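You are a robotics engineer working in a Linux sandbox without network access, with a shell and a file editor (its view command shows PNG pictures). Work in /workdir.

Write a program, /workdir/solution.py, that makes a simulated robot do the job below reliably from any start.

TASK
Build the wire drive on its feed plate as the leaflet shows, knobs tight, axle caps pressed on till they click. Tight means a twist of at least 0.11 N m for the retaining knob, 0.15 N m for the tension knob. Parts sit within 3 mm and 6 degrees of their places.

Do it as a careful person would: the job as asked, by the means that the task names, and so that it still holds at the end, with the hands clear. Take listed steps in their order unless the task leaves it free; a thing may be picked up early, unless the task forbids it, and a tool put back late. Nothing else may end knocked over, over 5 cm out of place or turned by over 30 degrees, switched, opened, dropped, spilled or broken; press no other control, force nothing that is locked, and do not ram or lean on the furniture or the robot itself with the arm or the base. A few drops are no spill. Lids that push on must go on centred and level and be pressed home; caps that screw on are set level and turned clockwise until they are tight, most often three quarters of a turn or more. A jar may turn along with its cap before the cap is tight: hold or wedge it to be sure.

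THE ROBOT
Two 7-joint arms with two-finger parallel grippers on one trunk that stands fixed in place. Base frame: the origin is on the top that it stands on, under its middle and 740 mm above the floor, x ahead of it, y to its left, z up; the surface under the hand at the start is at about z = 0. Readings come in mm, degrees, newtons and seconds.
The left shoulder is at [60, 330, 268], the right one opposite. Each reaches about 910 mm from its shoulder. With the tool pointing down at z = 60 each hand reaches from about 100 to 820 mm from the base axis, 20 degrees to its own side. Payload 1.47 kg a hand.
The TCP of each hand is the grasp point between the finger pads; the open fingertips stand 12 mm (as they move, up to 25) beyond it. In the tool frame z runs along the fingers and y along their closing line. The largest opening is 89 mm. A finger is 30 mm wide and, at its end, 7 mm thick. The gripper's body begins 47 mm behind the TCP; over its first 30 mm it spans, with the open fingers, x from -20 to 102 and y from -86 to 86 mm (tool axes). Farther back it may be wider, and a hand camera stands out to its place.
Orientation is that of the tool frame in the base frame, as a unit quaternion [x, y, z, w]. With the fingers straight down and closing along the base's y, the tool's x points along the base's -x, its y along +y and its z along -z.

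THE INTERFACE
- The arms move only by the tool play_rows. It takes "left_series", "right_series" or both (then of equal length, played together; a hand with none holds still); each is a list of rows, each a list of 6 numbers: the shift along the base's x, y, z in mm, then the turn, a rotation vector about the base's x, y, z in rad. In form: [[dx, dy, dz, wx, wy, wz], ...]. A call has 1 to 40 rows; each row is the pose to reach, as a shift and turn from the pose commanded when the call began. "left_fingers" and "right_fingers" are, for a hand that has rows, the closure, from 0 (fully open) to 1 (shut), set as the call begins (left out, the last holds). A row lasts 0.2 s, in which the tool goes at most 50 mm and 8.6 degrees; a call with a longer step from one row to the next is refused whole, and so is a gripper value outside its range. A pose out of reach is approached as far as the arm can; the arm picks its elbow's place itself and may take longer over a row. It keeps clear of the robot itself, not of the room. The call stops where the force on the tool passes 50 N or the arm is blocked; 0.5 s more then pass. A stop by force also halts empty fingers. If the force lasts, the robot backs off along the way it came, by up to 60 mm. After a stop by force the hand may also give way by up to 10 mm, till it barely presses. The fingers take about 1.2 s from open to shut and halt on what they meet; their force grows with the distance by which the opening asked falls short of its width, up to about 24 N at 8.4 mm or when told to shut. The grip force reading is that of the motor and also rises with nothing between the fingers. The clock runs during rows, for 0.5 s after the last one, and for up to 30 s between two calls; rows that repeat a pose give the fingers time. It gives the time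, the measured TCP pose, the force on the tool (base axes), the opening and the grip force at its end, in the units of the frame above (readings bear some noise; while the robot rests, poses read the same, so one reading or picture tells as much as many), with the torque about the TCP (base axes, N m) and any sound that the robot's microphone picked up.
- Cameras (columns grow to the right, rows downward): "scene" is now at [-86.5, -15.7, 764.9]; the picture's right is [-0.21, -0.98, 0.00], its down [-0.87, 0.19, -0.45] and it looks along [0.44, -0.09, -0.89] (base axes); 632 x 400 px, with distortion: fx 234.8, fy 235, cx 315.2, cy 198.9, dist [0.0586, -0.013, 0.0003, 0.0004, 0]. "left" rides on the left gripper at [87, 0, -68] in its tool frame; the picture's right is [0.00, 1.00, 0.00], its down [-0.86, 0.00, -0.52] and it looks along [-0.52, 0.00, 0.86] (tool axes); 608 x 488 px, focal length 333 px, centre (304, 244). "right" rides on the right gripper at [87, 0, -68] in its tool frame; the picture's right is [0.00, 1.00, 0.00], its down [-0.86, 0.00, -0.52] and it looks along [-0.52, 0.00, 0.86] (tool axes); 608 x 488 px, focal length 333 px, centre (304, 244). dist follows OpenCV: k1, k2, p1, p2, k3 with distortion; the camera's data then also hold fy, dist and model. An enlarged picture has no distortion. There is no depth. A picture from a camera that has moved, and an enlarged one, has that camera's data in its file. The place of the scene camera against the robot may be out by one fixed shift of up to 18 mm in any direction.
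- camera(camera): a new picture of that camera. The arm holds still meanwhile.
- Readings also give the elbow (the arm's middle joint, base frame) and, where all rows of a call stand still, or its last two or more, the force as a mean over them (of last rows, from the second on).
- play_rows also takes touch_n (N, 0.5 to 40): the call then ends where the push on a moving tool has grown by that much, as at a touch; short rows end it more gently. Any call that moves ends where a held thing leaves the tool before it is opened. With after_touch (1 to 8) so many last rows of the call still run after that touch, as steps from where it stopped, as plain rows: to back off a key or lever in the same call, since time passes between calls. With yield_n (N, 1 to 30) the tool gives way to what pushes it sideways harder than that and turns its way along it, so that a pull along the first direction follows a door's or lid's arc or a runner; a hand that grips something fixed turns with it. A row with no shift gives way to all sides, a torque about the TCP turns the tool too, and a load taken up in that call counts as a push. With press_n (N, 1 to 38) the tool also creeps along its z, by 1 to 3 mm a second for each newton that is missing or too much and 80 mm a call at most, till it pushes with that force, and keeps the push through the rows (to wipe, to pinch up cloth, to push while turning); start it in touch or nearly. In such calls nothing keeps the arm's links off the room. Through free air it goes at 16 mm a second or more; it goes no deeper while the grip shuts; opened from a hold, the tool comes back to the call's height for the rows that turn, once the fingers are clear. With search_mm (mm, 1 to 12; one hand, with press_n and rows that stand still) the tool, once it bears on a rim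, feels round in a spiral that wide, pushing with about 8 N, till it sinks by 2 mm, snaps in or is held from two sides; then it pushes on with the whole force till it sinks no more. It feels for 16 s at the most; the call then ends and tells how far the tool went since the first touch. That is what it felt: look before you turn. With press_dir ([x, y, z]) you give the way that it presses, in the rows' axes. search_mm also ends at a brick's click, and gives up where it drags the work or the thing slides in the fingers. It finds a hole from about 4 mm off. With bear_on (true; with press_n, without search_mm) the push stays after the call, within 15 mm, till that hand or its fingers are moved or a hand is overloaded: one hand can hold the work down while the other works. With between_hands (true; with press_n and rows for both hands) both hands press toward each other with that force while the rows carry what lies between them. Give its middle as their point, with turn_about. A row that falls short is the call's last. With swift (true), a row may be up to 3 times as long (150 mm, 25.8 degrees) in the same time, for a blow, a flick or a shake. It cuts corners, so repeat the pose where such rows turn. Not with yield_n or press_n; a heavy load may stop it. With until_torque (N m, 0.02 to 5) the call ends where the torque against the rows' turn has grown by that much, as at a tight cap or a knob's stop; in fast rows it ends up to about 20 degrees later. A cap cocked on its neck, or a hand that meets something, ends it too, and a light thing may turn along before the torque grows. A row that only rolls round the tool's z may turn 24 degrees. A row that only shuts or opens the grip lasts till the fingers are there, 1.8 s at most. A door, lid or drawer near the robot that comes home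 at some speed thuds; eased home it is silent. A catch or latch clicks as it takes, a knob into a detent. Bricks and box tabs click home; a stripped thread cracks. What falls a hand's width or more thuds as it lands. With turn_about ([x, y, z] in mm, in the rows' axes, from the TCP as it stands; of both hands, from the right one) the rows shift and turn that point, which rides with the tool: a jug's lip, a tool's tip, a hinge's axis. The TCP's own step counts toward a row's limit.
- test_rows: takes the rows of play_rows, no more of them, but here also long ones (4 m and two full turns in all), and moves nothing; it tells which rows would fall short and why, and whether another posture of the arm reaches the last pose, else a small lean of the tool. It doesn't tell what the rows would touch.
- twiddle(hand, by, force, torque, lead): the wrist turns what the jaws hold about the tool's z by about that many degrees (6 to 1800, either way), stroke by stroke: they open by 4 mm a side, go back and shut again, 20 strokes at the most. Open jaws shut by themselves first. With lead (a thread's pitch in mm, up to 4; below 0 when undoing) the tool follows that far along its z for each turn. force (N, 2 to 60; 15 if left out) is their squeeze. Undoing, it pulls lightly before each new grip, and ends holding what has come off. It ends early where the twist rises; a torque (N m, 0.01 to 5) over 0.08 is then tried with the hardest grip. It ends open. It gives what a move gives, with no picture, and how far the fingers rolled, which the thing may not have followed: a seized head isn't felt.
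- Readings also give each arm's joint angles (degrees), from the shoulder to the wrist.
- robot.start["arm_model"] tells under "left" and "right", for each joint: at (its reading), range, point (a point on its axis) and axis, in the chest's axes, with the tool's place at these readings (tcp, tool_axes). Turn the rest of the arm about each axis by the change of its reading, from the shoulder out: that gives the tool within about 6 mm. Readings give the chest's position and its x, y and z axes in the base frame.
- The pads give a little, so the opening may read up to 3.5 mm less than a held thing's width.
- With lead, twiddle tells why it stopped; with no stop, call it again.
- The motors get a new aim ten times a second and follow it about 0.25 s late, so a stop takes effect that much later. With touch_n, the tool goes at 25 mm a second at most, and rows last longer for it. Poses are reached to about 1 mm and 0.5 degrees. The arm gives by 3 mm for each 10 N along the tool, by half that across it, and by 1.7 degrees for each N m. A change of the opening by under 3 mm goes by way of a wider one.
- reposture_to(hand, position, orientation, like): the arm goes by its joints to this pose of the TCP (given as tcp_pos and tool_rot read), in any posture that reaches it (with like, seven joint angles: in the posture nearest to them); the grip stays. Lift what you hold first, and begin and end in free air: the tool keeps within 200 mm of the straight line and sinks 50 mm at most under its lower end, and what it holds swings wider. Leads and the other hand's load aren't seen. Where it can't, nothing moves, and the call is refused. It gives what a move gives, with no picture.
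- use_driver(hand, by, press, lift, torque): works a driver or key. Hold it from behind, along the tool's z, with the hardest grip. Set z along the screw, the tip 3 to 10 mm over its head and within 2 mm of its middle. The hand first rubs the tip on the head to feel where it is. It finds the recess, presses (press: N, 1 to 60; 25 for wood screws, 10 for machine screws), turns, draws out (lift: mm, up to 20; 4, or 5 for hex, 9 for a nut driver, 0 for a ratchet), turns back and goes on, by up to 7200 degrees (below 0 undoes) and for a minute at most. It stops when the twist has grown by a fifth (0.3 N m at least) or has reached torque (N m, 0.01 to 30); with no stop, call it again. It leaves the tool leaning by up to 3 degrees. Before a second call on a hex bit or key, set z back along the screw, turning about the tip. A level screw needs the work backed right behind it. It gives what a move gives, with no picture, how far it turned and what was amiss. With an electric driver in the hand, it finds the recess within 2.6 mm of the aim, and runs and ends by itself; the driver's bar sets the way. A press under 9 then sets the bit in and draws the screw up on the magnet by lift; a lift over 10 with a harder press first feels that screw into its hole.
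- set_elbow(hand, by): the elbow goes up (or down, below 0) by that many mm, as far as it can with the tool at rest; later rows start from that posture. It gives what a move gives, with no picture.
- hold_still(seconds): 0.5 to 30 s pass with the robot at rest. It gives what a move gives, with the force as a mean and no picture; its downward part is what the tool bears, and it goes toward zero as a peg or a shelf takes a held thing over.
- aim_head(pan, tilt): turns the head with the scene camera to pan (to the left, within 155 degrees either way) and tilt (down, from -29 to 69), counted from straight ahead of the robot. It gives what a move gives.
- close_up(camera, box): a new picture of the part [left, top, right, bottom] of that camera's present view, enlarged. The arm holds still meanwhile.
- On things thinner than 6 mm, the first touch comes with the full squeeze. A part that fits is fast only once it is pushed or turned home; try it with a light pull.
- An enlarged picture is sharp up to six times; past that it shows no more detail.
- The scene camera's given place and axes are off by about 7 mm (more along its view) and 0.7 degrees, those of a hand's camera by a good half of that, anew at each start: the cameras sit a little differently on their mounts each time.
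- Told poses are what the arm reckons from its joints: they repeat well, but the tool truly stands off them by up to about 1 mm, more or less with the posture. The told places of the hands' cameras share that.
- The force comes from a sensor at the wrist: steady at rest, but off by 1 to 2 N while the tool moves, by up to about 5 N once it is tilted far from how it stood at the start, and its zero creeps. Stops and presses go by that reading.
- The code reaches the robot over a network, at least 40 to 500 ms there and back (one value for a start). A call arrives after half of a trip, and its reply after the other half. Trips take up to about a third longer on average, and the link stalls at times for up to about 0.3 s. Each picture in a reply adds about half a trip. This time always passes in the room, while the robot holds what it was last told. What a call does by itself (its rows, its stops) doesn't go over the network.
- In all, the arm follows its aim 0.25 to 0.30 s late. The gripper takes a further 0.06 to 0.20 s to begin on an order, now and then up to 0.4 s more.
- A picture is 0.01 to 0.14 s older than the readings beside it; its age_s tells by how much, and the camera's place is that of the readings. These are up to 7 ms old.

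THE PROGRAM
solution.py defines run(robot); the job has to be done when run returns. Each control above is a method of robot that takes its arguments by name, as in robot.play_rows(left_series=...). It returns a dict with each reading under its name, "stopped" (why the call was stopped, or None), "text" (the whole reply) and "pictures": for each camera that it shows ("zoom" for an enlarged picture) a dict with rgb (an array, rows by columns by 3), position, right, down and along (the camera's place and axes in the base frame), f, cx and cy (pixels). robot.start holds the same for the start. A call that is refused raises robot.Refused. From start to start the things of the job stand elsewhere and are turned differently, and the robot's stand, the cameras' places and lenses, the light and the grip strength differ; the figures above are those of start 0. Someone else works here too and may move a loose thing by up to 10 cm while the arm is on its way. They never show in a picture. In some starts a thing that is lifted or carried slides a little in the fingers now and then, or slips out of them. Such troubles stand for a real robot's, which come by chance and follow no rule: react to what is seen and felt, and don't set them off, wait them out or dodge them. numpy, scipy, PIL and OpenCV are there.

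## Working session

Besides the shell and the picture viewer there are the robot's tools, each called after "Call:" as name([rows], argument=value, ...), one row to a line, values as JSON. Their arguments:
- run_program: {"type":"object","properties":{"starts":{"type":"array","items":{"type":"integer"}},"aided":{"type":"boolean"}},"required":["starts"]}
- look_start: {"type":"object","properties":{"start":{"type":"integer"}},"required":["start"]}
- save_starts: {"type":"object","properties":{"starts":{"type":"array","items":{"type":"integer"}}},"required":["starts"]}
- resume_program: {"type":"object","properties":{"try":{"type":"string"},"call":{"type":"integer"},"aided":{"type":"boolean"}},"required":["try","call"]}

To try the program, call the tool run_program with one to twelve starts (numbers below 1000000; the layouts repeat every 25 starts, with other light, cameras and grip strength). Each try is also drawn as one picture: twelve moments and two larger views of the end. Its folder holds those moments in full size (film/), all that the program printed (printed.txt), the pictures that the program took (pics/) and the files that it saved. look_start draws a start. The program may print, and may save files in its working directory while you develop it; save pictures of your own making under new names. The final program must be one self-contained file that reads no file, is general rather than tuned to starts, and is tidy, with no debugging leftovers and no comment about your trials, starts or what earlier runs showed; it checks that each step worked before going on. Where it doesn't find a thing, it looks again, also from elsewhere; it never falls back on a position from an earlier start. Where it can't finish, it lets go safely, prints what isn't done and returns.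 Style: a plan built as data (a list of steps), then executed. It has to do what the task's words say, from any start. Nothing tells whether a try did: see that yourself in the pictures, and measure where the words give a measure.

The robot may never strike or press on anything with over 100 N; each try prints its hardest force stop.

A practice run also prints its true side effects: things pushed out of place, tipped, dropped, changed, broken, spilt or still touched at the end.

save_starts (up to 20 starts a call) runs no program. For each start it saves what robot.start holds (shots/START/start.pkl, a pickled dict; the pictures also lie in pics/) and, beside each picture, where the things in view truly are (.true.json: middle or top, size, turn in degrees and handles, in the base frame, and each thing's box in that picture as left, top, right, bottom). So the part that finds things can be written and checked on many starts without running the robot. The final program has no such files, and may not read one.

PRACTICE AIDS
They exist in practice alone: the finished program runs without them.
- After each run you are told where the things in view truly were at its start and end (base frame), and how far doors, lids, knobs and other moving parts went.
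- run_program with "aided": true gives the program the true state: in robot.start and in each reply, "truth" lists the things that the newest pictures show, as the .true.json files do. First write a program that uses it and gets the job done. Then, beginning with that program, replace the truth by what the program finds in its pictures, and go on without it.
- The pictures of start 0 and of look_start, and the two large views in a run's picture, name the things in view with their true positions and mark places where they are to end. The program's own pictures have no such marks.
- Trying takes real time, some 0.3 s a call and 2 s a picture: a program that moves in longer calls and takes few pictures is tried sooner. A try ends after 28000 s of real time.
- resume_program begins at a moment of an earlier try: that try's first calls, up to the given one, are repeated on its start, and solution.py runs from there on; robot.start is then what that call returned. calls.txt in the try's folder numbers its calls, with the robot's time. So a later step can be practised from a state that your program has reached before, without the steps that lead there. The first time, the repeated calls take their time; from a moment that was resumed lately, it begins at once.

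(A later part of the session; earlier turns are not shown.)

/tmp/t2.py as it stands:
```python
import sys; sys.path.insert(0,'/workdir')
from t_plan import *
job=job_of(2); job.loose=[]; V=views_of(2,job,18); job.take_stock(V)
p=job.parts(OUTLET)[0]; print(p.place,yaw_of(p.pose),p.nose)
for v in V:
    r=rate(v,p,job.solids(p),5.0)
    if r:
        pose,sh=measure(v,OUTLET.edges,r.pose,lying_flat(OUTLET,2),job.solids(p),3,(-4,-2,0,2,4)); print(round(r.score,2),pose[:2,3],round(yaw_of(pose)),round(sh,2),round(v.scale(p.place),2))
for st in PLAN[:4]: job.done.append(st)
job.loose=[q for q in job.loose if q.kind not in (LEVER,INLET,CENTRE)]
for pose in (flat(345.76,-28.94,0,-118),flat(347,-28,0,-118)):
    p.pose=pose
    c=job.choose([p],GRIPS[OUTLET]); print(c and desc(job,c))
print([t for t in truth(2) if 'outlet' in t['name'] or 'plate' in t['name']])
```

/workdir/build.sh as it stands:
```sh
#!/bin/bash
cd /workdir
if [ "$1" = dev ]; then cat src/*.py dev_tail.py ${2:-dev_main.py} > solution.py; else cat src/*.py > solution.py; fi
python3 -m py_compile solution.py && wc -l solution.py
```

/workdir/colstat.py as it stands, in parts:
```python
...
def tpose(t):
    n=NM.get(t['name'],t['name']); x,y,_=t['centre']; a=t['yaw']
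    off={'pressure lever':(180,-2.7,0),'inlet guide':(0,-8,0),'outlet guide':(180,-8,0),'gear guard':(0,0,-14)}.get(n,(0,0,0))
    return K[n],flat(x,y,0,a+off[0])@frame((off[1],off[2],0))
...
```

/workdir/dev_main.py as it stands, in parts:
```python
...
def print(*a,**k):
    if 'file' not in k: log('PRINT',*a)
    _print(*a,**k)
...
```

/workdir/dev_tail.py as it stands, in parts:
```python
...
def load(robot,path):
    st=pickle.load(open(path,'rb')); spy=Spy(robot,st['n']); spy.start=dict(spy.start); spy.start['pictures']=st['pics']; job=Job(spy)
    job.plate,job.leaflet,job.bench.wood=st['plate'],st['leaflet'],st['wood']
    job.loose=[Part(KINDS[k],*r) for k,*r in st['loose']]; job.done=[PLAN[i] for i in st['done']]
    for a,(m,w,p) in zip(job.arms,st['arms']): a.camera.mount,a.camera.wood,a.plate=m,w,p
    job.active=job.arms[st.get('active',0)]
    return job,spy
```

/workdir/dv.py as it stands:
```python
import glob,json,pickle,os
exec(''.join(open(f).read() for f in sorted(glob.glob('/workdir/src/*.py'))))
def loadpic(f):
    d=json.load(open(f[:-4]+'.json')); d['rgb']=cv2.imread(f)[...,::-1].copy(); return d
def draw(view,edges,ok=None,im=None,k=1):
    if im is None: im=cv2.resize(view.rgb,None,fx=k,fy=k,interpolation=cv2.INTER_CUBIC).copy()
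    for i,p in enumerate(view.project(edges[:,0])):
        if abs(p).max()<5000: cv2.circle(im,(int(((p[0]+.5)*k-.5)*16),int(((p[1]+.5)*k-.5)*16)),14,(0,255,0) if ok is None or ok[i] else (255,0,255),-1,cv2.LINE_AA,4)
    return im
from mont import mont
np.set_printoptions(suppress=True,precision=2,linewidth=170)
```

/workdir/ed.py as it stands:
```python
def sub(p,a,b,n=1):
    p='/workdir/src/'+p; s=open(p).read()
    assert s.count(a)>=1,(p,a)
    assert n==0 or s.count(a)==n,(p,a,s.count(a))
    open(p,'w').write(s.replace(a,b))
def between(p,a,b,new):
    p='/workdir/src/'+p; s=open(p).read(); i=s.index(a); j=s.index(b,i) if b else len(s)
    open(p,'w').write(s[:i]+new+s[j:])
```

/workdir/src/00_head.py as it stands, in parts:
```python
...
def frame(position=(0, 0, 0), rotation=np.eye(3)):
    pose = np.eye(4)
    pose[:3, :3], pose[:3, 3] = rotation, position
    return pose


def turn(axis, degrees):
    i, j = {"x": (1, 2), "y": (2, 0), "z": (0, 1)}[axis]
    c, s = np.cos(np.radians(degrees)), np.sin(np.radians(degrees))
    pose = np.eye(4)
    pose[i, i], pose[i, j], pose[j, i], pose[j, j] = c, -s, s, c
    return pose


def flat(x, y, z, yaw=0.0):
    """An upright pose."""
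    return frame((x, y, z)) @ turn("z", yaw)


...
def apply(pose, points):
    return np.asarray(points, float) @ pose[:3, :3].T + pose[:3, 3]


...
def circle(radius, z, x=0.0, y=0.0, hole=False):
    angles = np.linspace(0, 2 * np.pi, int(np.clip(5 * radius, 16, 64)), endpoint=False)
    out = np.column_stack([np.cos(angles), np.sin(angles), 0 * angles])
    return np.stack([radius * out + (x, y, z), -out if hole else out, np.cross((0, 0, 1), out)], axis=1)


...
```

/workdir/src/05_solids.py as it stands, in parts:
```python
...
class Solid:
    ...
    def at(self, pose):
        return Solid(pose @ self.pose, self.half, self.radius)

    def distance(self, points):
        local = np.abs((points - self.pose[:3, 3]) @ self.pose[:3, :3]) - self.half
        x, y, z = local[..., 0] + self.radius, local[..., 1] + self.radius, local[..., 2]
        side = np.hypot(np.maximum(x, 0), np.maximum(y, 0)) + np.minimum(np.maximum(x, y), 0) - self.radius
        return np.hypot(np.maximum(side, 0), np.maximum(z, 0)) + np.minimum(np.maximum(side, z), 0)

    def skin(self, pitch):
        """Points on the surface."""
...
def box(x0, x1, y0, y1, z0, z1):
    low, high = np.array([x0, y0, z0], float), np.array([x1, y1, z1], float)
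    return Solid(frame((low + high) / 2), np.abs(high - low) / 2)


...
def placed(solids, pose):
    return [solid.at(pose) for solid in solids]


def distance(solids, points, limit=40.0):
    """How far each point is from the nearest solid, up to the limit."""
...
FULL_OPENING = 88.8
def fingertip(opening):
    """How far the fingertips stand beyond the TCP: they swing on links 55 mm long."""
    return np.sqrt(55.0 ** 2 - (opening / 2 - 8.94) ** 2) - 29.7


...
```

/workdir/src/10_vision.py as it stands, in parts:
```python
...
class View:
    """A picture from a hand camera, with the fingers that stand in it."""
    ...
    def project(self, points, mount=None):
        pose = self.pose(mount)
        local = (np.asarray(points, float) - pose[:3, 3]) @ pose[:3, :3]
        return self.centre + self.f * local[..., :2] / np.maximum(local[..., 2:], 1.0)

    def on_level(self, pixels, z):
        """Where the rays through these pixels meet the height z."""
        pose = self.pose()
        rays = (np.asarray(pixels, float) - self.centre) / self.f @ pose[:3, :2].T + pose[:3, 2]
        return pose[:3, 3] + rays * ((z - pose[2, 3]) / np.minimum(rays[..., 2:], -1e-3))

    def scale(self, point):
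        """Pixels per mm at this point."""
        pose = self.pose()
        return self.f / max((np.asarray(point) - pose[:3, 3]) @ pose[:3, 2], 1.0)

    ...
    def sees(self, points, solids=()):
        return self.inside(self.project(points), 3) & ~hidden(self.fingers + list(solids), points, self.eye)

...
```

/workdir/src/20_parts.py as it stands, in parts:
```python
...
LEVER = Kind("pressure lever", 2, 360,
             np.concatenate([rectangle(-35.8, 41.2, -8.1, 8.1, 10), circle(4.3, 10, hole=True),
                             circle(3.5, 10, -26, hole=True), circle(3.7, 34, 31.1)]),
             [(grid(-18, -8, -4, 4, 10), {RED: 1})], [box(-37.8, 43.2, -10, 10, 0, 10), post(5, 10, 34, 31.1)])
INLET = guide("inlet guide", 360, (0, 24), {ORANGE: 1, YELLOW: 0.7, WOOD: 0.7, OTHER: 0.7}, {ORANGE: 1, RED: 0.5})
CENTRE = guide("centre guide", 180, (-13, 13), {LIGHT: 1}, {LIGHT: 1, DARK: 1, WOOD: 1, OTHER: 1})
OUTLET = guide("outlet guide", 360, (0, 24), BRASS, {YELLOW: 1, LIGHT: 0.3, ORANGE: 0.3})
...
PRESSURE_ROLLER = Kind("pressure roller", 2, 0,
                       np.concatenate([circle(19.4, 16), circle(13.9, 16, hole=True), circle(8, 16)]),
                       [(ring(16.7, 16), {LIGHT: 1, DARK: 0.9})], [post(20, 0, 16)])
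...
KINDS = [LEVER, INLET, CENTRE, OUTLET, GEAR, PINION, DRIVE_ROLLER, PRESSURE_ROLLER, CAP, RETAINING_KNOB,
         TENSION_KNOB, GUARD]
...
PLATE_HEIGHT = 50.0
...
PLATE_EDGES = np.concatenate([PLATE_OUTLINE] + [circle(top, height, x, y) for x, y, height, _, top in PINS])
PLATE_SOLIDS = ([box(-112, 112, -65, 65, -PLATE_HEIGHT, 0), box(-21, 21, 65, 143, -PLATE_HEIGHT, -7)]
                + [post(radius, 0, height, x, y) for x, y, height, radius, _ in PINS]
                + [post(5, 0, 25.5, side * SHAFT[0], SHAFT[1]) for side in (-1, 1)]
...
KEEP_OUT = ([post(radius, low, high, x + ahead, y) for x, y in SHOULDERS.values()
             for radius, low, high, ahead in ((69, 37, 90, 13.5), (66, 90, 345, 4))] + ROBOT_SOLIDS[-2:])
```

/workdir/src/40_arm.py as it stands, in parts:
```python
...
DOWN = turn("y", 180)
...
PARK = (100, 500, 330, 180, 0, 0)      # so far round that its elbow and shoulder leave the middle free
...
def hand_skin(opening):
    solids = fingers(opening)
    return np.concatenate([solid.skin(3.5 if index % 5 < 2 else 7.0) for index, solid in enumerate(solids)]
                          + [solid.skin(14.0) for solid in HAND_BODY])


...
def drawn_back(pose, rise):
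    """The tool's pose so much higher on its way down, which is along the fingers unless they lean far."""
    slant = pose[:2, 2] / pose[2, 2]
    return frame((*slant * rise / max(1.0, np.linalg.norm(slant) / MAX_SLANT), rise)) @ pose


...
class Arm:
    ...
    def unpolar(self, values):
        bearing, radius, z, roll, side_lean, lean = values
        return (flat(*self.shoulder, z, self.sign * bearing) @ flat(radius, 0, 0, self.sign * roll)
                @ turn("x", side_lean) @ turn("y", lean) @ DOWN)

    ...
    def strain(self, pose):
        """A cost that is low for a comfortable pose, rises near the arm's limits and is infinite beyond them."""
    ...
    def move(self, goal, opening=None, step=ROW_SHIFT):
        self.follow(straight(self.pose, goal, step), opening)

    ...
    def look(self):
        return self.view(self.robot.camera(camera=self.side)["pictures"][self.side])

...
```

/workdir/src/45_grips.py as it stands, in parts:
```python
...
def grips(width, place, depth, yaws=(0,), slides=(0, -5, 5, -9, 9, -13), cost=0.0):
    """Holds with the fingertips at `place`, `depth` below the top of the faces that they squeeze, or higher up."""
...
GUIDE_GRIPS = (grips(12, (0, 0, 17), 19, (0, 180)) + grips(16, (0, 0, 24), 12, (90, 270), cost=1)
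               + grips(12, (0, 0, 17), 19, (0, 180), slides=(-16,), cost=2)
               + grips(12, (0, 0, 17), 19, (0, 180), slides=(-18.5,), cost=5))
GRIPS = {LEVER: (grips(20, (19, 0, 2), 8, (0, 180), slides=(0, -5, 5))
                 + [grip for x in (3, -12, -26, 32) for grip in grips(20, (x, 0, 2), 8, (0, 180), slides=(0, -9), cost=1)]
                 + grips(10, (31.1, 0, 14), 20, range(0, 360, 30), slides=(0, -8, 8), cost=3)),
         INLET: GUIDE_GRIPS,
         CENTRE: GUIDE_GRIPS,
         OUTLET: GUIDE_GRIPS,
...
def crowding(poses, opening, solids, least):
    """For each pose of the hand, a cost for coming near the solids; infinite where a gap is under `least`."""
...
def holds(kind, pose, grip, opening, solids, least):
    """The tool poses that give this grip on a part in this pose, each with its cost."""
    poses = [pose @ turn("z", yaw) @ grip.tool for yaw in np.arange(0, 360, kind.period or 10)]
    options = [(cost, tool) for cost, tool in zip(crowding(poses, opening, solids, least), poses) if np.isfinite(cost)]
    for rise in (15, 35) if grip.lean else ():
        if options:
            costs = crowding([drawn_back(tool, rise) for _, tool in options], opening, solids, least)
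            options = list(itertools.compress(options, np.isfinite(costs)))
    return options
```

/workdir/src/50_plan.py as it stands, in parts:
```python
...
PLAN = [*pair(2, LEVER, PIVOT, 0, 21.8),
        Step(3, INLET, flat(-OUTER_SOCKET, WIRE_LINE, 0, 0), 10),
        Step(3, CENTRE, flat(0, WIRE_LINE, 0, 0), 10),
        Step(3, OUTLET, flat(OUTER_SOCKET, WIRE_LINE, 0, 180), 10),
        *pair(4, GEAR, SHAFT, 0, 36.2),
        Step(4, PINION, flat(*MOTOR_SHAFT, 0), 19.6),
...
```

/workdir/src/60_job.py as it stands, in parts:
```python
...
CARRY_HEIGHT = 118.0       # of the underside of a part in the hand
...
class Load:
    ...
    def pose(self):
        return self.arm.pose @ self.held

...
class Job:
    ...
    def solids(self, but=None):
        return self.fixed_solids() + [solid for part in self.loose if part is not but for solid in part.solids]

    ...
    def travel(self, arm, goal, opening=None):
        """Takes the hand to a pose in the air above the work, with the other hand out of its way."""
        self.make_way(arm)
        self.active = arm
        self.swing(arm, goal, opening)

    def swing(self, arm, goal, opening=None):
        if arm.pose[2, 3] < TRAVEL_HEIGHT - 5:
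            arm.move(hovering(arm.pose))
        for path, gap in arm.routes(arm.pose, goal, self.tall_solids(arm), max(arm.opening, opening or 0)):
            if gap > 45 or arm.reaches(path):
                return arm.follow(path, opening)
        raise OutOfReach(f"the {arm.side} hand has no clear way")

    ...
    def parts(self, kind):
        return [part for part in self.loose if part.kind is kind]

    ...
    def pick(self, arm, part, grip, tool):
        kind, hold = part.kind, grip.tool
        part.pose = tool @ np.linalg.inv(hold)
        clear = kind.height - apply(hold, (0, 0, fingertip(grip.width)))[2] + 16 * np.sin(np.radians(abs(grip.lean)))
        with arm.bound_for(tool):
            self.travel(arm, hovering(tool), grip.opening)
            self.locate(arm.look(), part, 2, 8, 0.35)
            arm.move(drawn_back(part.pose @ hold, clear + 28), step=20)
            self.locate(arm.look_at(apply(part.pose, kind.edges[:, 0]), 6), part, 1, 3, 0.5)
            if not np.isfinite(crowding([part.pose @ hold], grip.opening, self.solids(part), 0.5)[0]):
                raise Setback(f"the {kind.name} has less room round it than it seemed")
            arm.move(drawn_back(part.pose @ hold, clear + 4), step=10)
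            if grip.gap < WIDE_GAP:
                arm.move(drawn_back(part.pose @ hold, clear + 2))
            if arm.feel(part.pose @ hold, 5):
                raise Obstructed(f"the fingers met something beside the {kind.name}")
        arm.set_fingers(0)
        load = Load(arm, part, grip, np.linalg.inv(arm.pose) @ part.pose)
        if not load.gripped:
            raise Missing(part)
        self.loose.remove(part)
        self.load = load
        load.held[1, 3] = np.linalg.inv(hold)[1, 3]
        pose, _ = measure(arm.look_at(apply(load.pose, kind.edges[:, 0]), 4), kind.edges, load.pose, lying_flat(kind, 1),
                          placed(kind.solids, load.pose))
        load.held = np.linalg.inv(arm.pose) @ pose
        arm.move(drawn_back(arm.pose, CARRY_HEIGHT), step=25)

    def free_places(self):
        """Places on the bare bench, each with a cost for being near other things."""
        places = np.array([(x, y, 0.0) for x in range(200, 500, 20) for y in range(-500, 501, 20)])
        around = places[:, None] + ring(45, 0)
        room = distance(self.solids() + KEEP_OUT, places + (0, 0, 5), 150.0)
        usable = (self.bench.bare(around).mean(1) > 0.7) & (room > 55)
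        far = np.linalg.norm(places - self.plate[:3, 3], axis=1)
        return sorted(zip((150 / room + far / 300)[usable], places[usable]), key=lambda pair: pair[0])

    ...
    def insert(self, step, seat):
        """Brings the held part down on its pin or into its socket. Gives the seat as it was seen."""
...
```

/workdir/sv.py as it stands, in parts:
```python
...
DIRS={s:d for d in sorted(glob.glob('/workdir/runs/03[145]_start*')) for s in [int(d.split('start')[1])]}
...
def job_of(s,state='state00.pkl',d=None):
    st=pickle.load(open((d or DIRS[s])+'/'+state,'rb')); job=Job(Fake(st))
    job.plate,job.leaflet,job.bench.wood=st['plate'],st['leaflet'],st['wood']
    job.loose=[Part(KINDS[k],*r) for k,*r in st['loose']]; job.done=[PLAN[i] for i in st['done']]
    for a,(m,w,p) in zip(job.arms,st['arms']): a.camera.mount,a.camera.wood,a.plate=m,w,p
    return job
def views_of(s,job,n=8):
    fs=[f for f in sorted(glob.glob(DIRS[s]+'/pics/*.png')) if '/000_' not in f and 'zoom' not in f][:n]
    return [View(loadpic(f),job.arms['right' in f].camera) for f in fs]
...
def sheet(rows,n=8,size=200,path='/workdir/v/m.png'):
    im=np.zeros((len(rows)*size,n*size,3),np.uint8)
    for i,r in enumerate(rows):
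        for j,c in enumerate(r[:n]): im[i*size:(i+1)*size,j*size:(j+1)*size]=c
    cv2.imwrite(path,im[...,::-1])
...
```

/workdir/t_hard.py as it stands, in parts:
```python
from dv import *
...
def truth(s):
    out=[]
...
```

View /workdir/v/m.png

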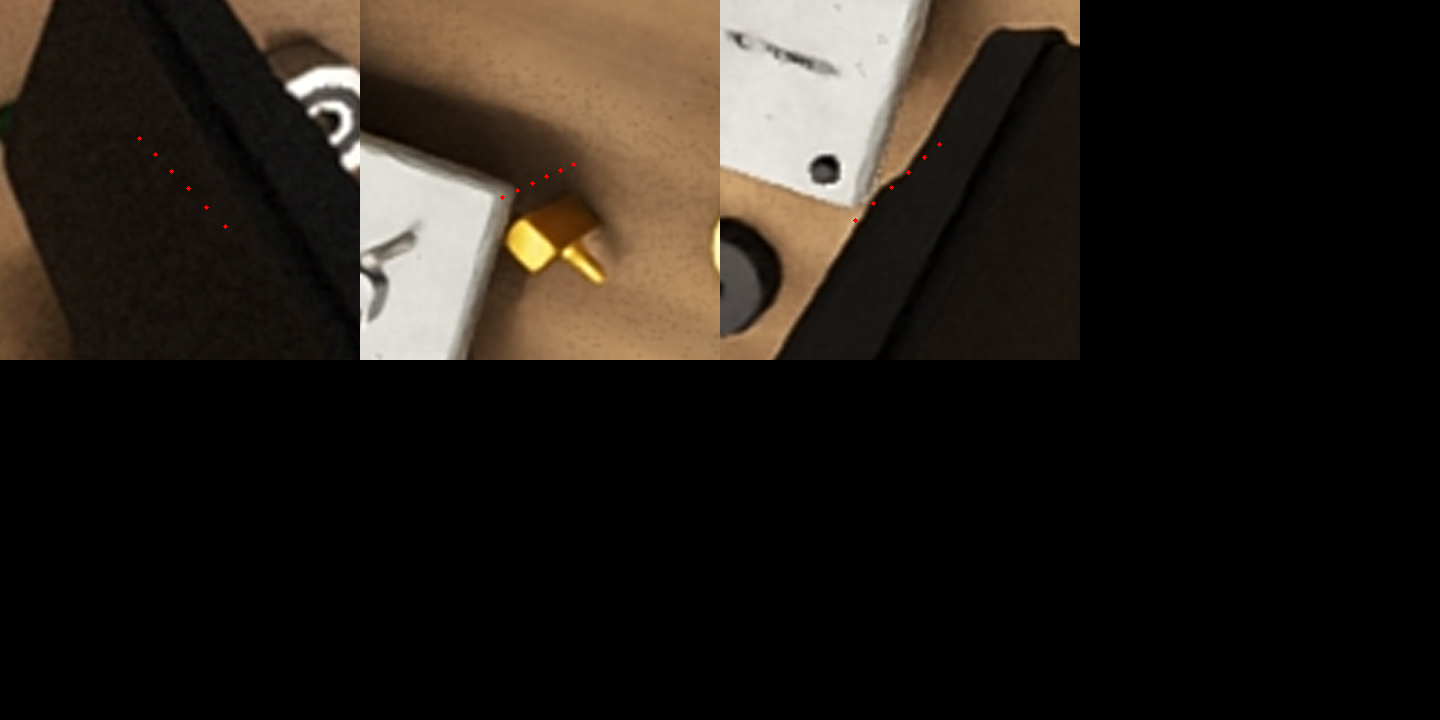

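```bash
cd /workdir; ls runs/031_start4 | grep -v '^m[0-9]' | head -40; ls runs/031_start4/film; cat > /tmp/t3.py <<'EOF'
import sys; sys.path.insert(0,'/workdir')
from sv import *
out=[]
for s in sorted(DIRS):
  job=job_of(s); V=views_of(s,job,8)
  for v in V:
    c=apply(job.plate,(0,0,-25)); e=apply(np.linalg.inv(job.plate),v.eye)
    el=np.degrees(np.arctan2(e[2],np.hypot(max(abs(e[0])-112,0),max(abs(e[1])-65,0))))
    if v.sees(apply(job.plate,[(x,y,0) for x in(-110,0,110) for y in (-60,60)])).mean()>0.8: out.append((el,s,v,c,e))
out.sort(key=lambda t:t[0]); ims=[]
for el,s,v,c,e in out[:6]:
    print(round(el),s,e.round())
    p=v.project(c); r=150*v.scale(c); size=500
    M=np.array([[size/2/r,0,size/2-p[0]*size/2/r],[0,size/2/r,size/2-p[1]*size/2/r]])
    ims.append(cv2.warpAffine((255*(v.rgb/255)**0.7).astype(np.uint8),M,(size,size),flags=cv2.INTER_CUBIC))
sheet([ims[:3],ims[3:6]],3,500)
EOF
python3 /tmp/t3.py
```

```text
calls.txt
film
film.png
log.txt
pics
printed.txt
solution.py
state00.pkl
state01.pkl
state02.pkl
state03.pkl
state04.pkl
state05.pkl
state06.pkl
state07.pkl
state08.pkl
state09.pkl
state10.pkl
state11.pkl
state12.pkl
state13.pkl
state14.pkl
state15.pkl
state16.pkl
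state17.pkl
state18.pkl
00_0s.png
01_46s.png
02_103s.png
03_133s.png
04_187s.png
05_261s.png
06_373s.png
07_518s.png
08_721s.png
09_849s.png
10_999s.png
11_1136s.png
68 10 [160. 202. 361.]
68 1 [118. 207. 356.]
68 19 [120. 205. 351.]
68 8 [ 17. 205. 354.]
68 16 [-78. 205. 353.]
69 3 [ 22. 202. 356.]
```

View /workdir/v/m.png

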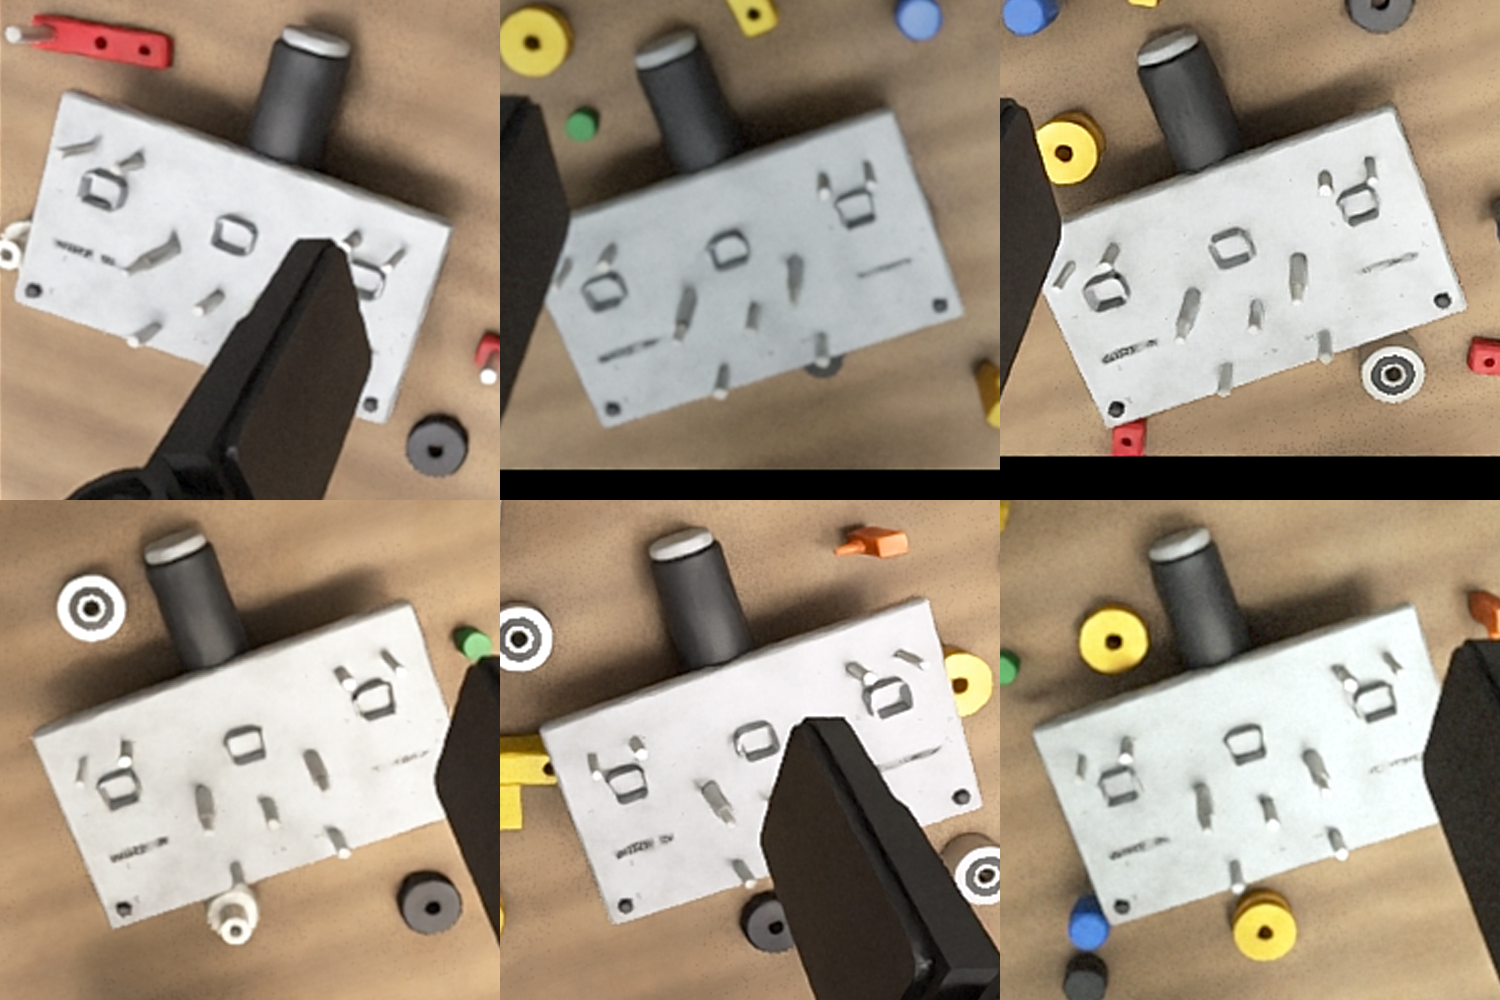

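```bash
cd /workdir; python3 -c "
import cv2
a=cv2.imread('runs/031_start4/film.png'); print(a.shape); b=cv2.imread('runs/031_start4/film/00_0s.png'); print(b.shape)
h=a.shape[0]; cv2.imwrite('v/m.png',a[int(h*0.55):])
"
```

```text
(1000, 1280, 3)
(400, 640, 3)
```

View /workdir/v/m.png

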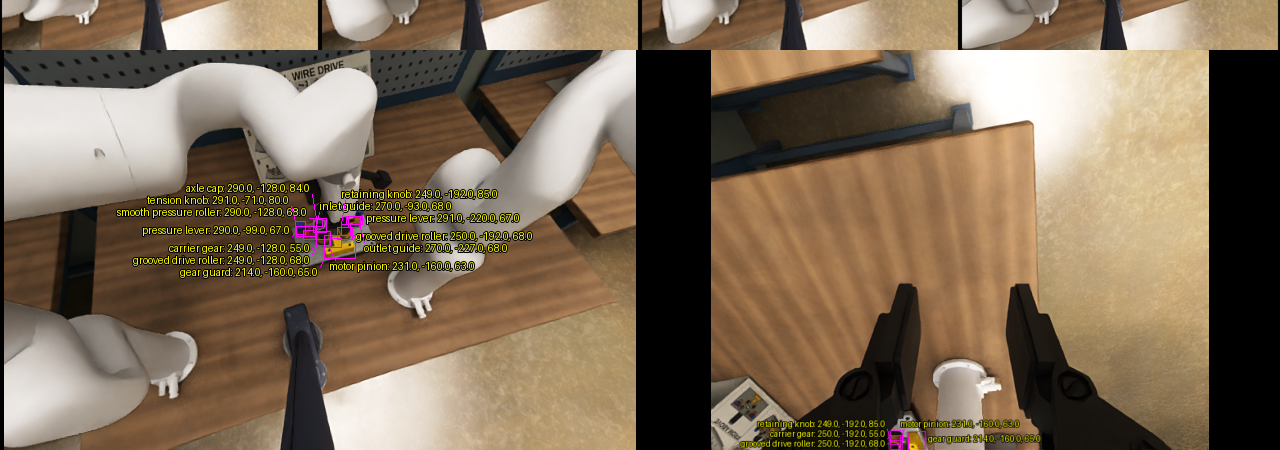

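```bash
cd /workdir; cat > x_main.py <<'EOF'
def run(robot):
    job,spy=load(robot,'/workdir/runs/034_start2/state00.pkl')
    L,R=job.arms
    for arm in job.arms: job.swing(arm, arm.unpolar(PARK), FULL_OPENING)
    for arm,p in ((R,(330,-170,125,90)),(R,(180,-120,125,55)),(L,(150,130,130,-10)),(L,(450,300,125,-125))):
        try:
            job.travel(arm,flat(*p)@turn('y',-32)@DOWN)
            arm.look()
        except Setback as e: print(p,e)
EOF
./build.sh dev x_main.py
```

```text
1726 solution.py
```

Call:
run_program(starts=[2])

```text
start 2: the program ran to its end; ended at 54 s after 22 calls; force stops 0; side effects: none; picture: runs/036_start2/film.png
truly, at the start (base frame, mm): pressure lever middle [392.0, 362.0, 17.0], turned -83.0 degrees; carrier gear middle [189.0, 164.0, 5.0], turned -174.0 degrees; grooved drive roller middle [292.0, 393.0, 8.0], turned -40.0 degrees; smooth pressure roller middle [492.0, 27.0, 8.0], turned -52.0 degrees; pressure lever middle [170.0, -235.0, 17.0], turned -136.0 degrees; carrier gear middle [161.0, 36.0, 5.0], turned 43.0 degrees; grooved drive roller middle [365.0, -100.0, 8.0], turned 29.0 degrees; smooth pressure roller middle [400.0, 158.0, 8.0], turned 67.0 degrees; motor pinion middle [519.0, 145.0, 13.0], turned -19.0 degrees; inlet guide middle [427.0, -222.0, 18.0], turned 69.0 degrees; centre guide middle [274.0, -193.0, 18.0], turned 93.0 degrees; outlet guide middle [342.0, -36.0, 18.0], turned 62.0 degrees; gear guard middle [475.0, 281.0, 15.0], turned -160.0 degrees; retaining knob middle [442.0, 467.0, 8.0], turned 66.0 degrees; tension knob middle [337.0, 319.0, 20.0], turned -23.0 degrees; axle cap middle [354.0, 246.0, 7.0], turned -38.0 degrees
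truly, at the end (base frame, mm): pressure lever middle [392.0, 362.0, 17.0], turned -83.0 degrees; carrier gear middle [189.0, 164.0, 5.0], turned -174.0 degrees; grooved drive roller middle [292.0, 393.0, 8.0], turned -40.0 degrees; smooth pressure roller middle [492.0, 27.0, 8.0], turned -52.0 degrees; pressure lever middle [170.0, -235.0, 17.0], turned -136.0 degrees; carrier gear middle [161.0, 36.0, 5.0], turned 43.0 degrees; grooved drive roller middle [365.0, -100.0, 8.0], turned 29.0 degrees; smooth pressure roller middle [400.0, 158.0, 8.0], turned 67.0 degrees; motor pinion middle [519.0, 145.0, 13.0], turned -19.0 degrees; inlet guide middle [427.0, -222.0, 18.0], turned 69.0 degrees; centre guide middle [274.0, -193.0, 18.0], turned 93.0 degrees; outlet guide middle [342.0, -36.0, 18.0], turned 62.0 degrees; gear guard middle [475.0, 281.0, 15.0], turned -160.0 degrees; retaining knob middle [442.0, 467.0, 8.0], turned 66.0 degrees; tension knob middle [337.0, 319.0, 20.0], turned -23.0 degrees; axle cap middle [354.0, 246.0, 7.0], turned -38.0 degrees
(180, -120, 125, 55) the right hand has no clear way
```

```bash
cd /workdir; ls runs/036_start2/pics/*.png; cat > /tmp/t3.py <<'EOF'
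import sys; sys.path.insert(0,'/workdir')
from sv import *
job=job_of(2); ims=[]
for f in sorted(glob.glob('runs/036_start2/pics/*.png')):
    if '/000_' in f: continue
    v=View(loadpic(f),job.arms['right' in f].camera)
    im=(255*(v.rgb/255)**0.6).astype(np.uint8)
    for c in ((112,65),(112,-65),(-112,65),(-112,-65)):
        for q in v.project(apply(job.plate,[(*c,z) for z in (-50,-40,-30,-20,-10,0)])):
            if abs(q).max()<2000: cv2.circle(im,(int(q[0]+.5),int(q[1]+.5)),1,(255,0,0),-1)
    ims.append(cv2.resize(im[:330],None,fx=1.3,fy=1.3,interpolation=cv2.INTER_CUBIC))
ims+=[0*ims[0]]
cv2.imwrite('v/m.png',np.vstack([np.hstack(ims[:2]),np.hstack(ims[2:4])])[...,::-1])
EOF
python3 /tmp/t3.py
```

```text
runs/036_start2/pics/000_left.png
runs/036_start2/pics/000_right.png
runs/036_start2/pics/000_scene.png
runs/036_start2/pics/007_right.png
runs/036_start2/pics/025_left.png
runs/036_start2/pics/029_left.png
```

View /workdir/v/m.png

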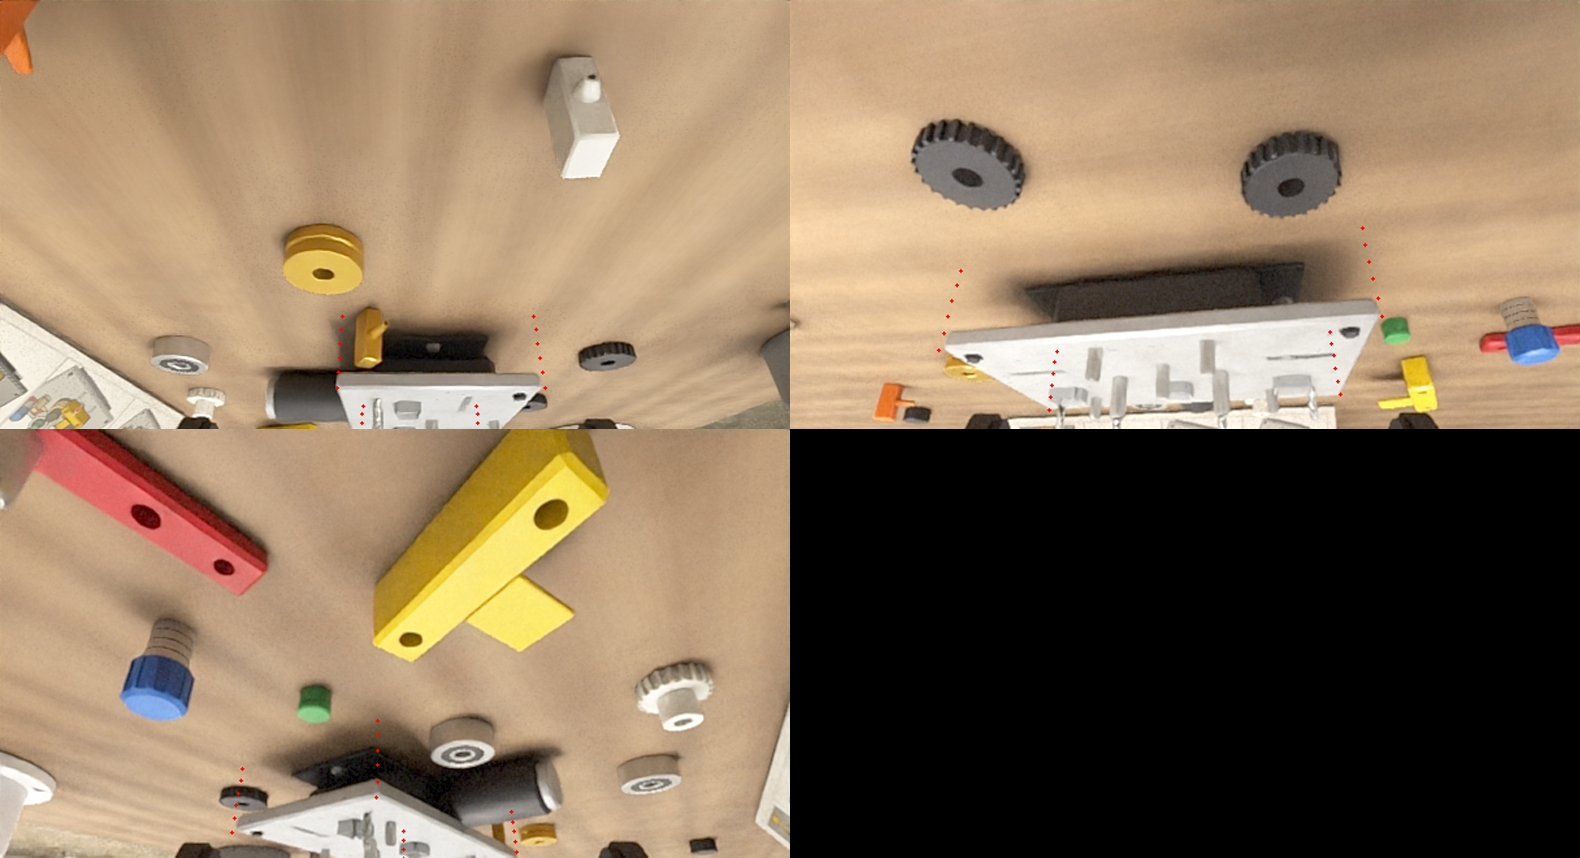

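```bash
cd /workdir; cat > /tmp/t3.py <<'EOF'
import sys; sys.path.insert(0,'/workdir')
from sv import *
job=job_of(2); inv=np.linalg.inv(job.plate)
fs=[f for f in sorted(glob.glob('runs/036_start2/pics/*.png')) if '/000_' not in f]
V=[View(loadpic(f),job.arms['right' in f].camera) for f in fs]
for i,ox,oy,pts in ((0,0,0,[(490,338),(385,336),(488,358)]),(1,790,0,[(1025,291),(1303,264),(1058,290),(1250,268)]),(2,0,429,[(293,775),(378,750)])):
    print(i,[apply(inv,V[i].on_level(((x-ox)/1.3,(y-oy)/1.3),0.))[:2].round().tolist() for x,y in pts])
# how near the slab do parts stand, over all layouts
for s in range(20):
    try: job=job_of(s)
    except KeyError: continue
    slab=[box(-112,112,-65,65,-60,0).at(job.plate)]
    out=[]
    for t in truth(s):
        k,p=tpose(t); k=[q for q in KINDS if q.name in t['name'] or (q is PRESSURE_ROLLER and 'pressure roller' in t['name'])][0]
        d=distance(slab,np.vstack([x.skin(2.) for x in placed(k.solids,p)])).min()
        if d<14: out.append((k.name,round(d),apply(np.linalg.inv(job.plate),p[:3,3])[:2].round().tolist()))
    if out: print(s,out)
EOF
python3 /tmp/t3.py
```

```text
0 [[75.0, -43.0], [79.0, 36.0], [34.0, -50.0]]
1 [[87.0, -35.0], [-85.0, -36.0], [66.0, -33.0], [-55.0, -37.0]]
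2 [[-80.0, -43.0], [-78.0, 40.0]]
1 [('retaining knob', 10, [16.0, -89.0])]
2 [('pressure roller', 14, [-67.0, 99.0]), ('outlet guide', -2, [120.0, 44.0])]
3 [('drive roller', 4, [-57.0, 89.0]), ('tension knob', 6, [-129.0, -71.0])]
4 [('drive roller', 13, [-120.0, -97.0])]
5 [('outlet guide', 1, [52.0, 90.0])]
6 [('pressure lever', 2, [95.0, 86.0])]
7 [('carrier gear', 1, [-123.0, 82.0]), ('pressure roller', 7, [-139.0, -30.0])]
10 [('pressure lever', 12, [-124.0, 85.0]), ('motor pinion', 10, [-138.0, -56.0])]
12 [('carrier gear', -1, [53.0, -84.0]), ('outlet guide', 7, [102.0, 83.0])]
13 [('pressure lever', 14, [-82.0, 101.0]), ('gear guard', 14, [-154.0, -99.0])]
14 [('pressure lever', 0, [83.0, 76.0])]
15 [('drive roller', -2, [113.0, -83.0])]
16 [('drive roller', 1, [133.0, -7.0]), ('gear guard', -10, [-145.0, 41.0])]
17 [('carrier gear', 1, [106.0, 85.0])]
19 [('drive roller', 8, [-85.0, 93.0])]
```

```bash
cd /workdir; cat > /tmp/e3.py <<'EOF'
import sys; sys.path.insert(0,'/workdir')
from ed import *
sub('20_parts.py','''PLATE_SOLIDS = ([box(-112, 112, -65, 65, -PLATE_HEIGHT, 0), box(-21, 21, 65, 143, -PLATE_HEIGHT, -7)]
''','''UNDER_PLATE = box(-112, 112, -65, 65, -PLATE_HEIGHT, 0)      # its rim overhangs the pedestal
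PLATE_SOLIDS = ([box(-112, 112, -65, 65, -9, 0), box(-65, 65, -40, 40, -PLATE_HEIGHT, -9),
                 box(-86, 86, -41, 41, -PLATE_HEIGHT, -44), box(-21, 21, 40, 143, -PLATE_HEIGHT, -7)]
''')
sub('45_grips.py','for rise in (15, 35) if','for rise in (8, 16, 26, 38) if')
F='60_job.py'
sub(F,'''        arm.move(drawn_back(arm.pose, CARRY_HEIGHT), step=25)

''','''        self.lift(load)

    def lift(self, load):
        """Lifts a part off the bench; one that stands under the plate's rim is drawn out first."""
        arm, around = load.arm, self.solids() + [UNDER_PLATE.at(self.plate)]
        skin = np.vstack([solid.skin(4.0) for solid in placed(load.part.kind.solids, load.pose)])
        if distance(around[-1:], skin).min() < 3:
            shifts = [flat(0, 0, 1.5, angle) @ (length, 0, 0, 1) for length in (5, 9, 14, 20) for angle in range(0, 360, 20)]
            poses = [frame(shift[:3]) @ arm.pose for shift in shifts]
            gaps = np.array([min(distance(around, skin + shift[:3]).min(), 5) for shift in shifts])
            costs = np.minimum(crowding(poses, arm.opening, self.solids() + KEEP_OUT, 0.5), 20) - 4 * gaps
            arm.move(poses[np.argmin(costs + np.linalg.norm(shifts, axis=1) / 10)], step=5)
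        arm.move(drawn_back(arm.pose, CARRY_HEIGHT), step=25)

''')
sub(F,'room = distance(self.solids() + KEEP_OUT, places + (0, 0, 5), 150.0)','room = distance(self.solids() + KEEP_OUT + [UNDER_PLATE.at(self.plate)], places + (0, 0, 5), 150.0)')
EOF
python3 /tmp/e3.py
python3 /tmp/t2.py | tail -4; cat t_survey.py
```

```text
0.64 [346.91 -28.32] 62 1.0 0.81
None
None
[{'name': 'outlet guide', 'centre': [342.0, -36.0, 18.0], 'size': [32.0, 12.0, 36.0], 'yaw': 62.0, 'tilt': 0, 'foot_top_z': [0.0, 36.0], 'box': [24, 82, 37, 102]}]
from t_col import *
import time,sys
for s in sorted(DIRS):
    job=job_of(s); T=true_parts(s,job); views=views_of(s,job); t0=time.time()
    allp=find_parts(views,job.fixed_solids(),job.in_region)
    job.loose=[]; job.take_stock(views)
    bad=[]
    for t in T:
        m=[p for p in job.loose if p.kind is t.kind and np.linalg.norm(p.place-t.place)<7 and (not t.kind.period or abs(wrap(yaw_of(p.pose)-yaw_of(t.pose),t.kind.period))<12)]
        if not m: bad.append('MISS %s %s'%(t.kind.name,t.place[:2].round()))
    extra=[(p.kind.name,p.place[:2].round().tolist(),round(p.score,2)) for p in allp if not any(q.kind is p.kind and np.linalg.norm(q.place-p.place)<1 for q in job.loose)]
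    print(s,len(job.loose),'min %.2f'%min(p.score for p in job.loose),bad,'extra',extra,'%.1fs'%((time.time()-t0)/2))
```

```bash
cd /workdir; cat > /tmp/t2.py <<'EOF'
import sys; sys.path.insert(0,'/workdir')
from t_plan import *
job=job_of(2); p=job.parts(OUTLET)[0]
for st in PLAN[:4]: job.done.append(st)
job.loose=[q for q in job.loose if q.kind not in (LEVER,INLET,CENTRE)]
p.pose=flat(346.5,-28.2,0,-118)
S=job.solids(p)+KEEP_OUT
res=[]
for g in GRIPS[OUTLET]:
    tool=p.pose@g.tool
    pts=apply(tool,hand_skin(g.opening)); d=np.array([s.distance(pts).min() for s in S]); i=d.argmin()
    res.append((d.min(),g.lean,g.gap,g.width,round(g.cost,1),apply(g.tool,(0,0,fingertip(g.width))).round(),i,apply(np.linalg.inv(job.plate),S[i].pose[:3,3]).round(),[a.strain(tool) for a in job.arms]))
res.sort(key=lambda r:-r[0])
for r in res[:12]: print(r)
EOF
python3 /tmp/t2.py
```

```text
(np.float64(-2.5920522593283337), -33, 2.2, 12, np.float64(7.5), array([ 8., -0., 26.]), np.int64(8), array([ 0.,  0., -4.]), [0.6087615293001508, inf])
(np.float64(-2.592052259328341), 33, 2.2, 12, np.float64(7.5), array([ 8.,  0., 26.]), np.int64(8), array([ 0.,  0., -4.]), [0.7073553959451571, 0.4753775748252692])
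(np.float64(-2.5964444500705994), -33, 4.0, 12, np.float64(4.5), array([ 8., -0., 26.]), np.int64(8), array([ 0.,  0., -4.]), [0.6087615293001508, inf])
(np.float64(-2.5964444500706065), 33, 4.0, 12, np.float64(4.5), array([ 8.,  0., 26.]), np.int64(8), array([ 0.,  0., -4.]), [0.7073553959451571, 0.4753775748252692])
(np.float64(-2.64278787720459), 45, 4.0, 12, np.float64(4.8), array([ 4.,  0., 28.]), np.int64(8), array([ 0.,  0., -4.]), [0.872961351049339, 0.5958044710503567])
(np.float64(-2.6464910569474185), 45, 2.2, 12, np.float64(7.8), array([ 4.,  0., 28.]), np.int64(8), array([ 0.,  0., -4.]), [0.872961351049339, 0.5958044710503567])
(np.float64(-2.812811660637692), 26, 2.2, 12, np.float64(6.7), array([ 8.,  0., 24.]), np.int64(8), array([ 0.,  0., -4.]), [0.6495713749951721, 0.4047678347620366])
(np.float64(-2.812811660637692), -26, 2.2, 12, np.float64(6.7), array([ 8., -0., 24.]), np.int64(8), array([ 0.,  0., -4.]), [0.5526243583180896, inf])
(np.float64(-2.948962865946797), 26, 4.0, 12, np.float64(3.7), array([ 8.,  0., 24.]), np.int64(8), array([ 0.,  0., -4.]), [0.6495713749951721, 0.4047678347620366])
(np.float64(-2.948962865946804), -26, 4.0, 12, np.float64(3.7), array([ 8., -0., 24.]), np.int64(8), array([ 0.,  0., -4.]), [0.5526243583180896, inf])
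(np.float64(-2.9598980372084114), 26, 2.2, 12, np.float64(6.0), array([ 4.,  0., 24.]), np.int64(8), array([ 0.,  0., -4.]), [0.6422240907146529, 0.3965983708311833])
(np.float64(-2.9598980372084114), -26, 2.2, 12, np.float64(6.0), array([ 4., -0., 24.]), np.int64(8), array([ 0.,  0., -4.]), [0.548004984171725, inf])
```

```bash
cd /workdir; cat > /tmp/e2.py <<'EOF'
import sys; sys.path.insert(0,'/workdir')
from ed import *
G='45_grips.py'
sub(G,'''               + grips(12, (0, 0, 17), 19, (0, 180), slides=(-16,), cost=2)
               + grips(12, (0, 0, 17), 19, (0, 180), slides=(-18.5,), cost=5))''','''               + grips(12, (0, 0, 3), 33, (0, 180), slides=(0, 5, 9, 13), cost=1))''')
EOF
python3 /tmp/e2.py; python3 /tmp/t2.py | head -3; python3 t_plan.py 2 3 5 6 7 9 12 14 15 16 17 2>&1 | grep -v "direct" | cut -c1-150
```

```text
(np.float64(6.739774169735366), 45, 2.2, 12, np.float64(9.4), array([ 9.,  0., 14.]), np.int64(8), array([ 0.,  0., -4.]), [0.9312716716184648, 0.5880210873086997])
(np.float64(6.399962149036704), 60, 2.2, 12, np.float64(10.8), array([ 7.,  0., 17.]), np.int64(8), array([ 0.,  0., -4.]), [1.5149347131504682, 0.7343192969790493])
(np.float64(6.230219178466165), 45, 4.0, 12, np.float64(6.4), array([ 9.,  0., 14.]), np.int64(8), array([ 0.,  0., -4.]), [0.9312716716184648, 0.5880210873086997])
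{'pressure lever': (1608, 116), 'inlet guide': (880, 52), 'centre guide': (880, 52), 'outlet guide': (880, 52), 'carrier gear': (118, 10), 'motor pini
2
     [301.  91.]
     3s
     outlet guide[[349, -28]]: move l lean-20 gap4.0 lift8 cost 5.5 grip 4.0 cl3.7 1s
3
     [301. 190.]
     4s
     drive roller[[389, 246]]: move l lean-20 gap4.0 lift8 cost 6.8 grip 3.3 cl2.0 2s
5
     [302.  -9.]
     3s
     axle cap[[167, 345]]: move r lean-14 gap4.0 lift7 cost 4.0 grip 1.5 cl8.6 1s
6
     [251. 139.]
     5s
     carrier gear[[167, 285]]: move r lean-7 gap4.0 lift6 cost 5.1 grip 1.1 cl6.5 1s
     axle cap[[234, 404]]: move l lean-7 gap4.0 lift5 cost 2.6 grip 0.8 cl40.0 0s
     retaining knob[[71, -225]]: move l lean-14 gap4.0 lift9 cost 4.3 grip 1.5 cl10.9 1s
     tension knob[[78, 489]]: move l lean-14 gap4.0 lift32 cost 2.8 grip 1.5 cl40.0 1s
7
     [250. -10.]
     4s
     centre guide[[55, -64]]: move l lean-7 gap4.0 lift19 cost 1.3 grip 0.7 cl10.6 0s
     outlet guide[[350, 36]]: move l lean0 gap4.0 lift30 cost 2.0 grip 0.7 cl4.6 0s
     axle cap[[96, 252]]: move r lean-20 gap4.0 lift8 cost 4.9 grip 2.6 cl6.0 1s
9
     [252.  -9.]
     3s
     pressure lever[[237, 360]]: move r lean7 gap4.0 lift4 cost 3.1 grip 0.8 cl30.2 0s
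     inlet guide[[396, 23]]: move l lean20 gap4.0 lift8 cost 4.9 grip 4.0 cl5.0 0s
     axle cap[[166, 296]]: move r lean-7 gap4.0 lift5 cost 4.4 grip 1.1 cl15.0 1s
12
     [301. -10.]
     2s
14
     [300.  -9.]
     3s
     tension knob[[222, 369]]: move r lean-7 gap4.0 lift30 cost 3.0 grip 0.7 cl29.4 0s
15
     [301.  -9.]
     2s
16
     [300.  90.]
     3s
     drive roller[[293, -43]]: move l lean0 gap4.0 lift3 cost 1.0 grip 0.3 cl6.3 0s
     axle cap[[194, 383]]: move r lean-14 gap4.0 lift7 cost 3.7 grip 1.5 cl8.2 1s
17
     [301. -10.]
     2s
```

```bash
cd /workdir; python3 t_survey.py 2>&1 | cut -c1-220
```

```text
1 19 min 0.62 [] extra [('centre guide', [71.0, 542.0], np.float64(0.6))] 4.8s
2 19 min 0.76 ['MISS outlet guide [346. -29.]'] extra [] 4.0s
3 19 min 0.67 [] extra [] 4.3s
4 19 min 0.67 [] extra [] 5.2s
5 19 min 0.68 [] extra [] 5.3s
6 19 min 0.71 [] extra [] 4.8s
7 19 min 0.66 [] extra [] 4.7s
8 19 min 0.75 [] extra [] 5.1s
9 19 min 0.77 [] extra [] 5.2s
10 19 min 0.66 [] extra [] 6.1s
11 19 min 0.64 [] extra [] 4.7s
12 19 min 0.64 [] extra [] 5.6s
13 19 min 0.72 ['MISS outlet guide [ 208. -140.]'] extra [] 4.5s
14 19 min 0.74 [] extra [] 4.8s
15 19 min 0.72 [] extra [] 5.1s
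16 19 min 0.70 [] extra [] 4.0s
17 19 min 0.77 [] extra [] 5.3s
18 19 min 0.67 [] extra [('centre guide', [741.0, 270.0], np.float64(0.51))] 5.2s
19 19 min 0.69 [] extra [] 5.2s
```

```bash
cd /workdir; ./build.sh dev; rm -rf src_bak3; cp -r src src_bak3; df -h /workdir | tail -1; du -sh runs
```

```text
1743 solution.py
/dev/vda        252G  2.6G   79G   4% /
1.1G	runs
```

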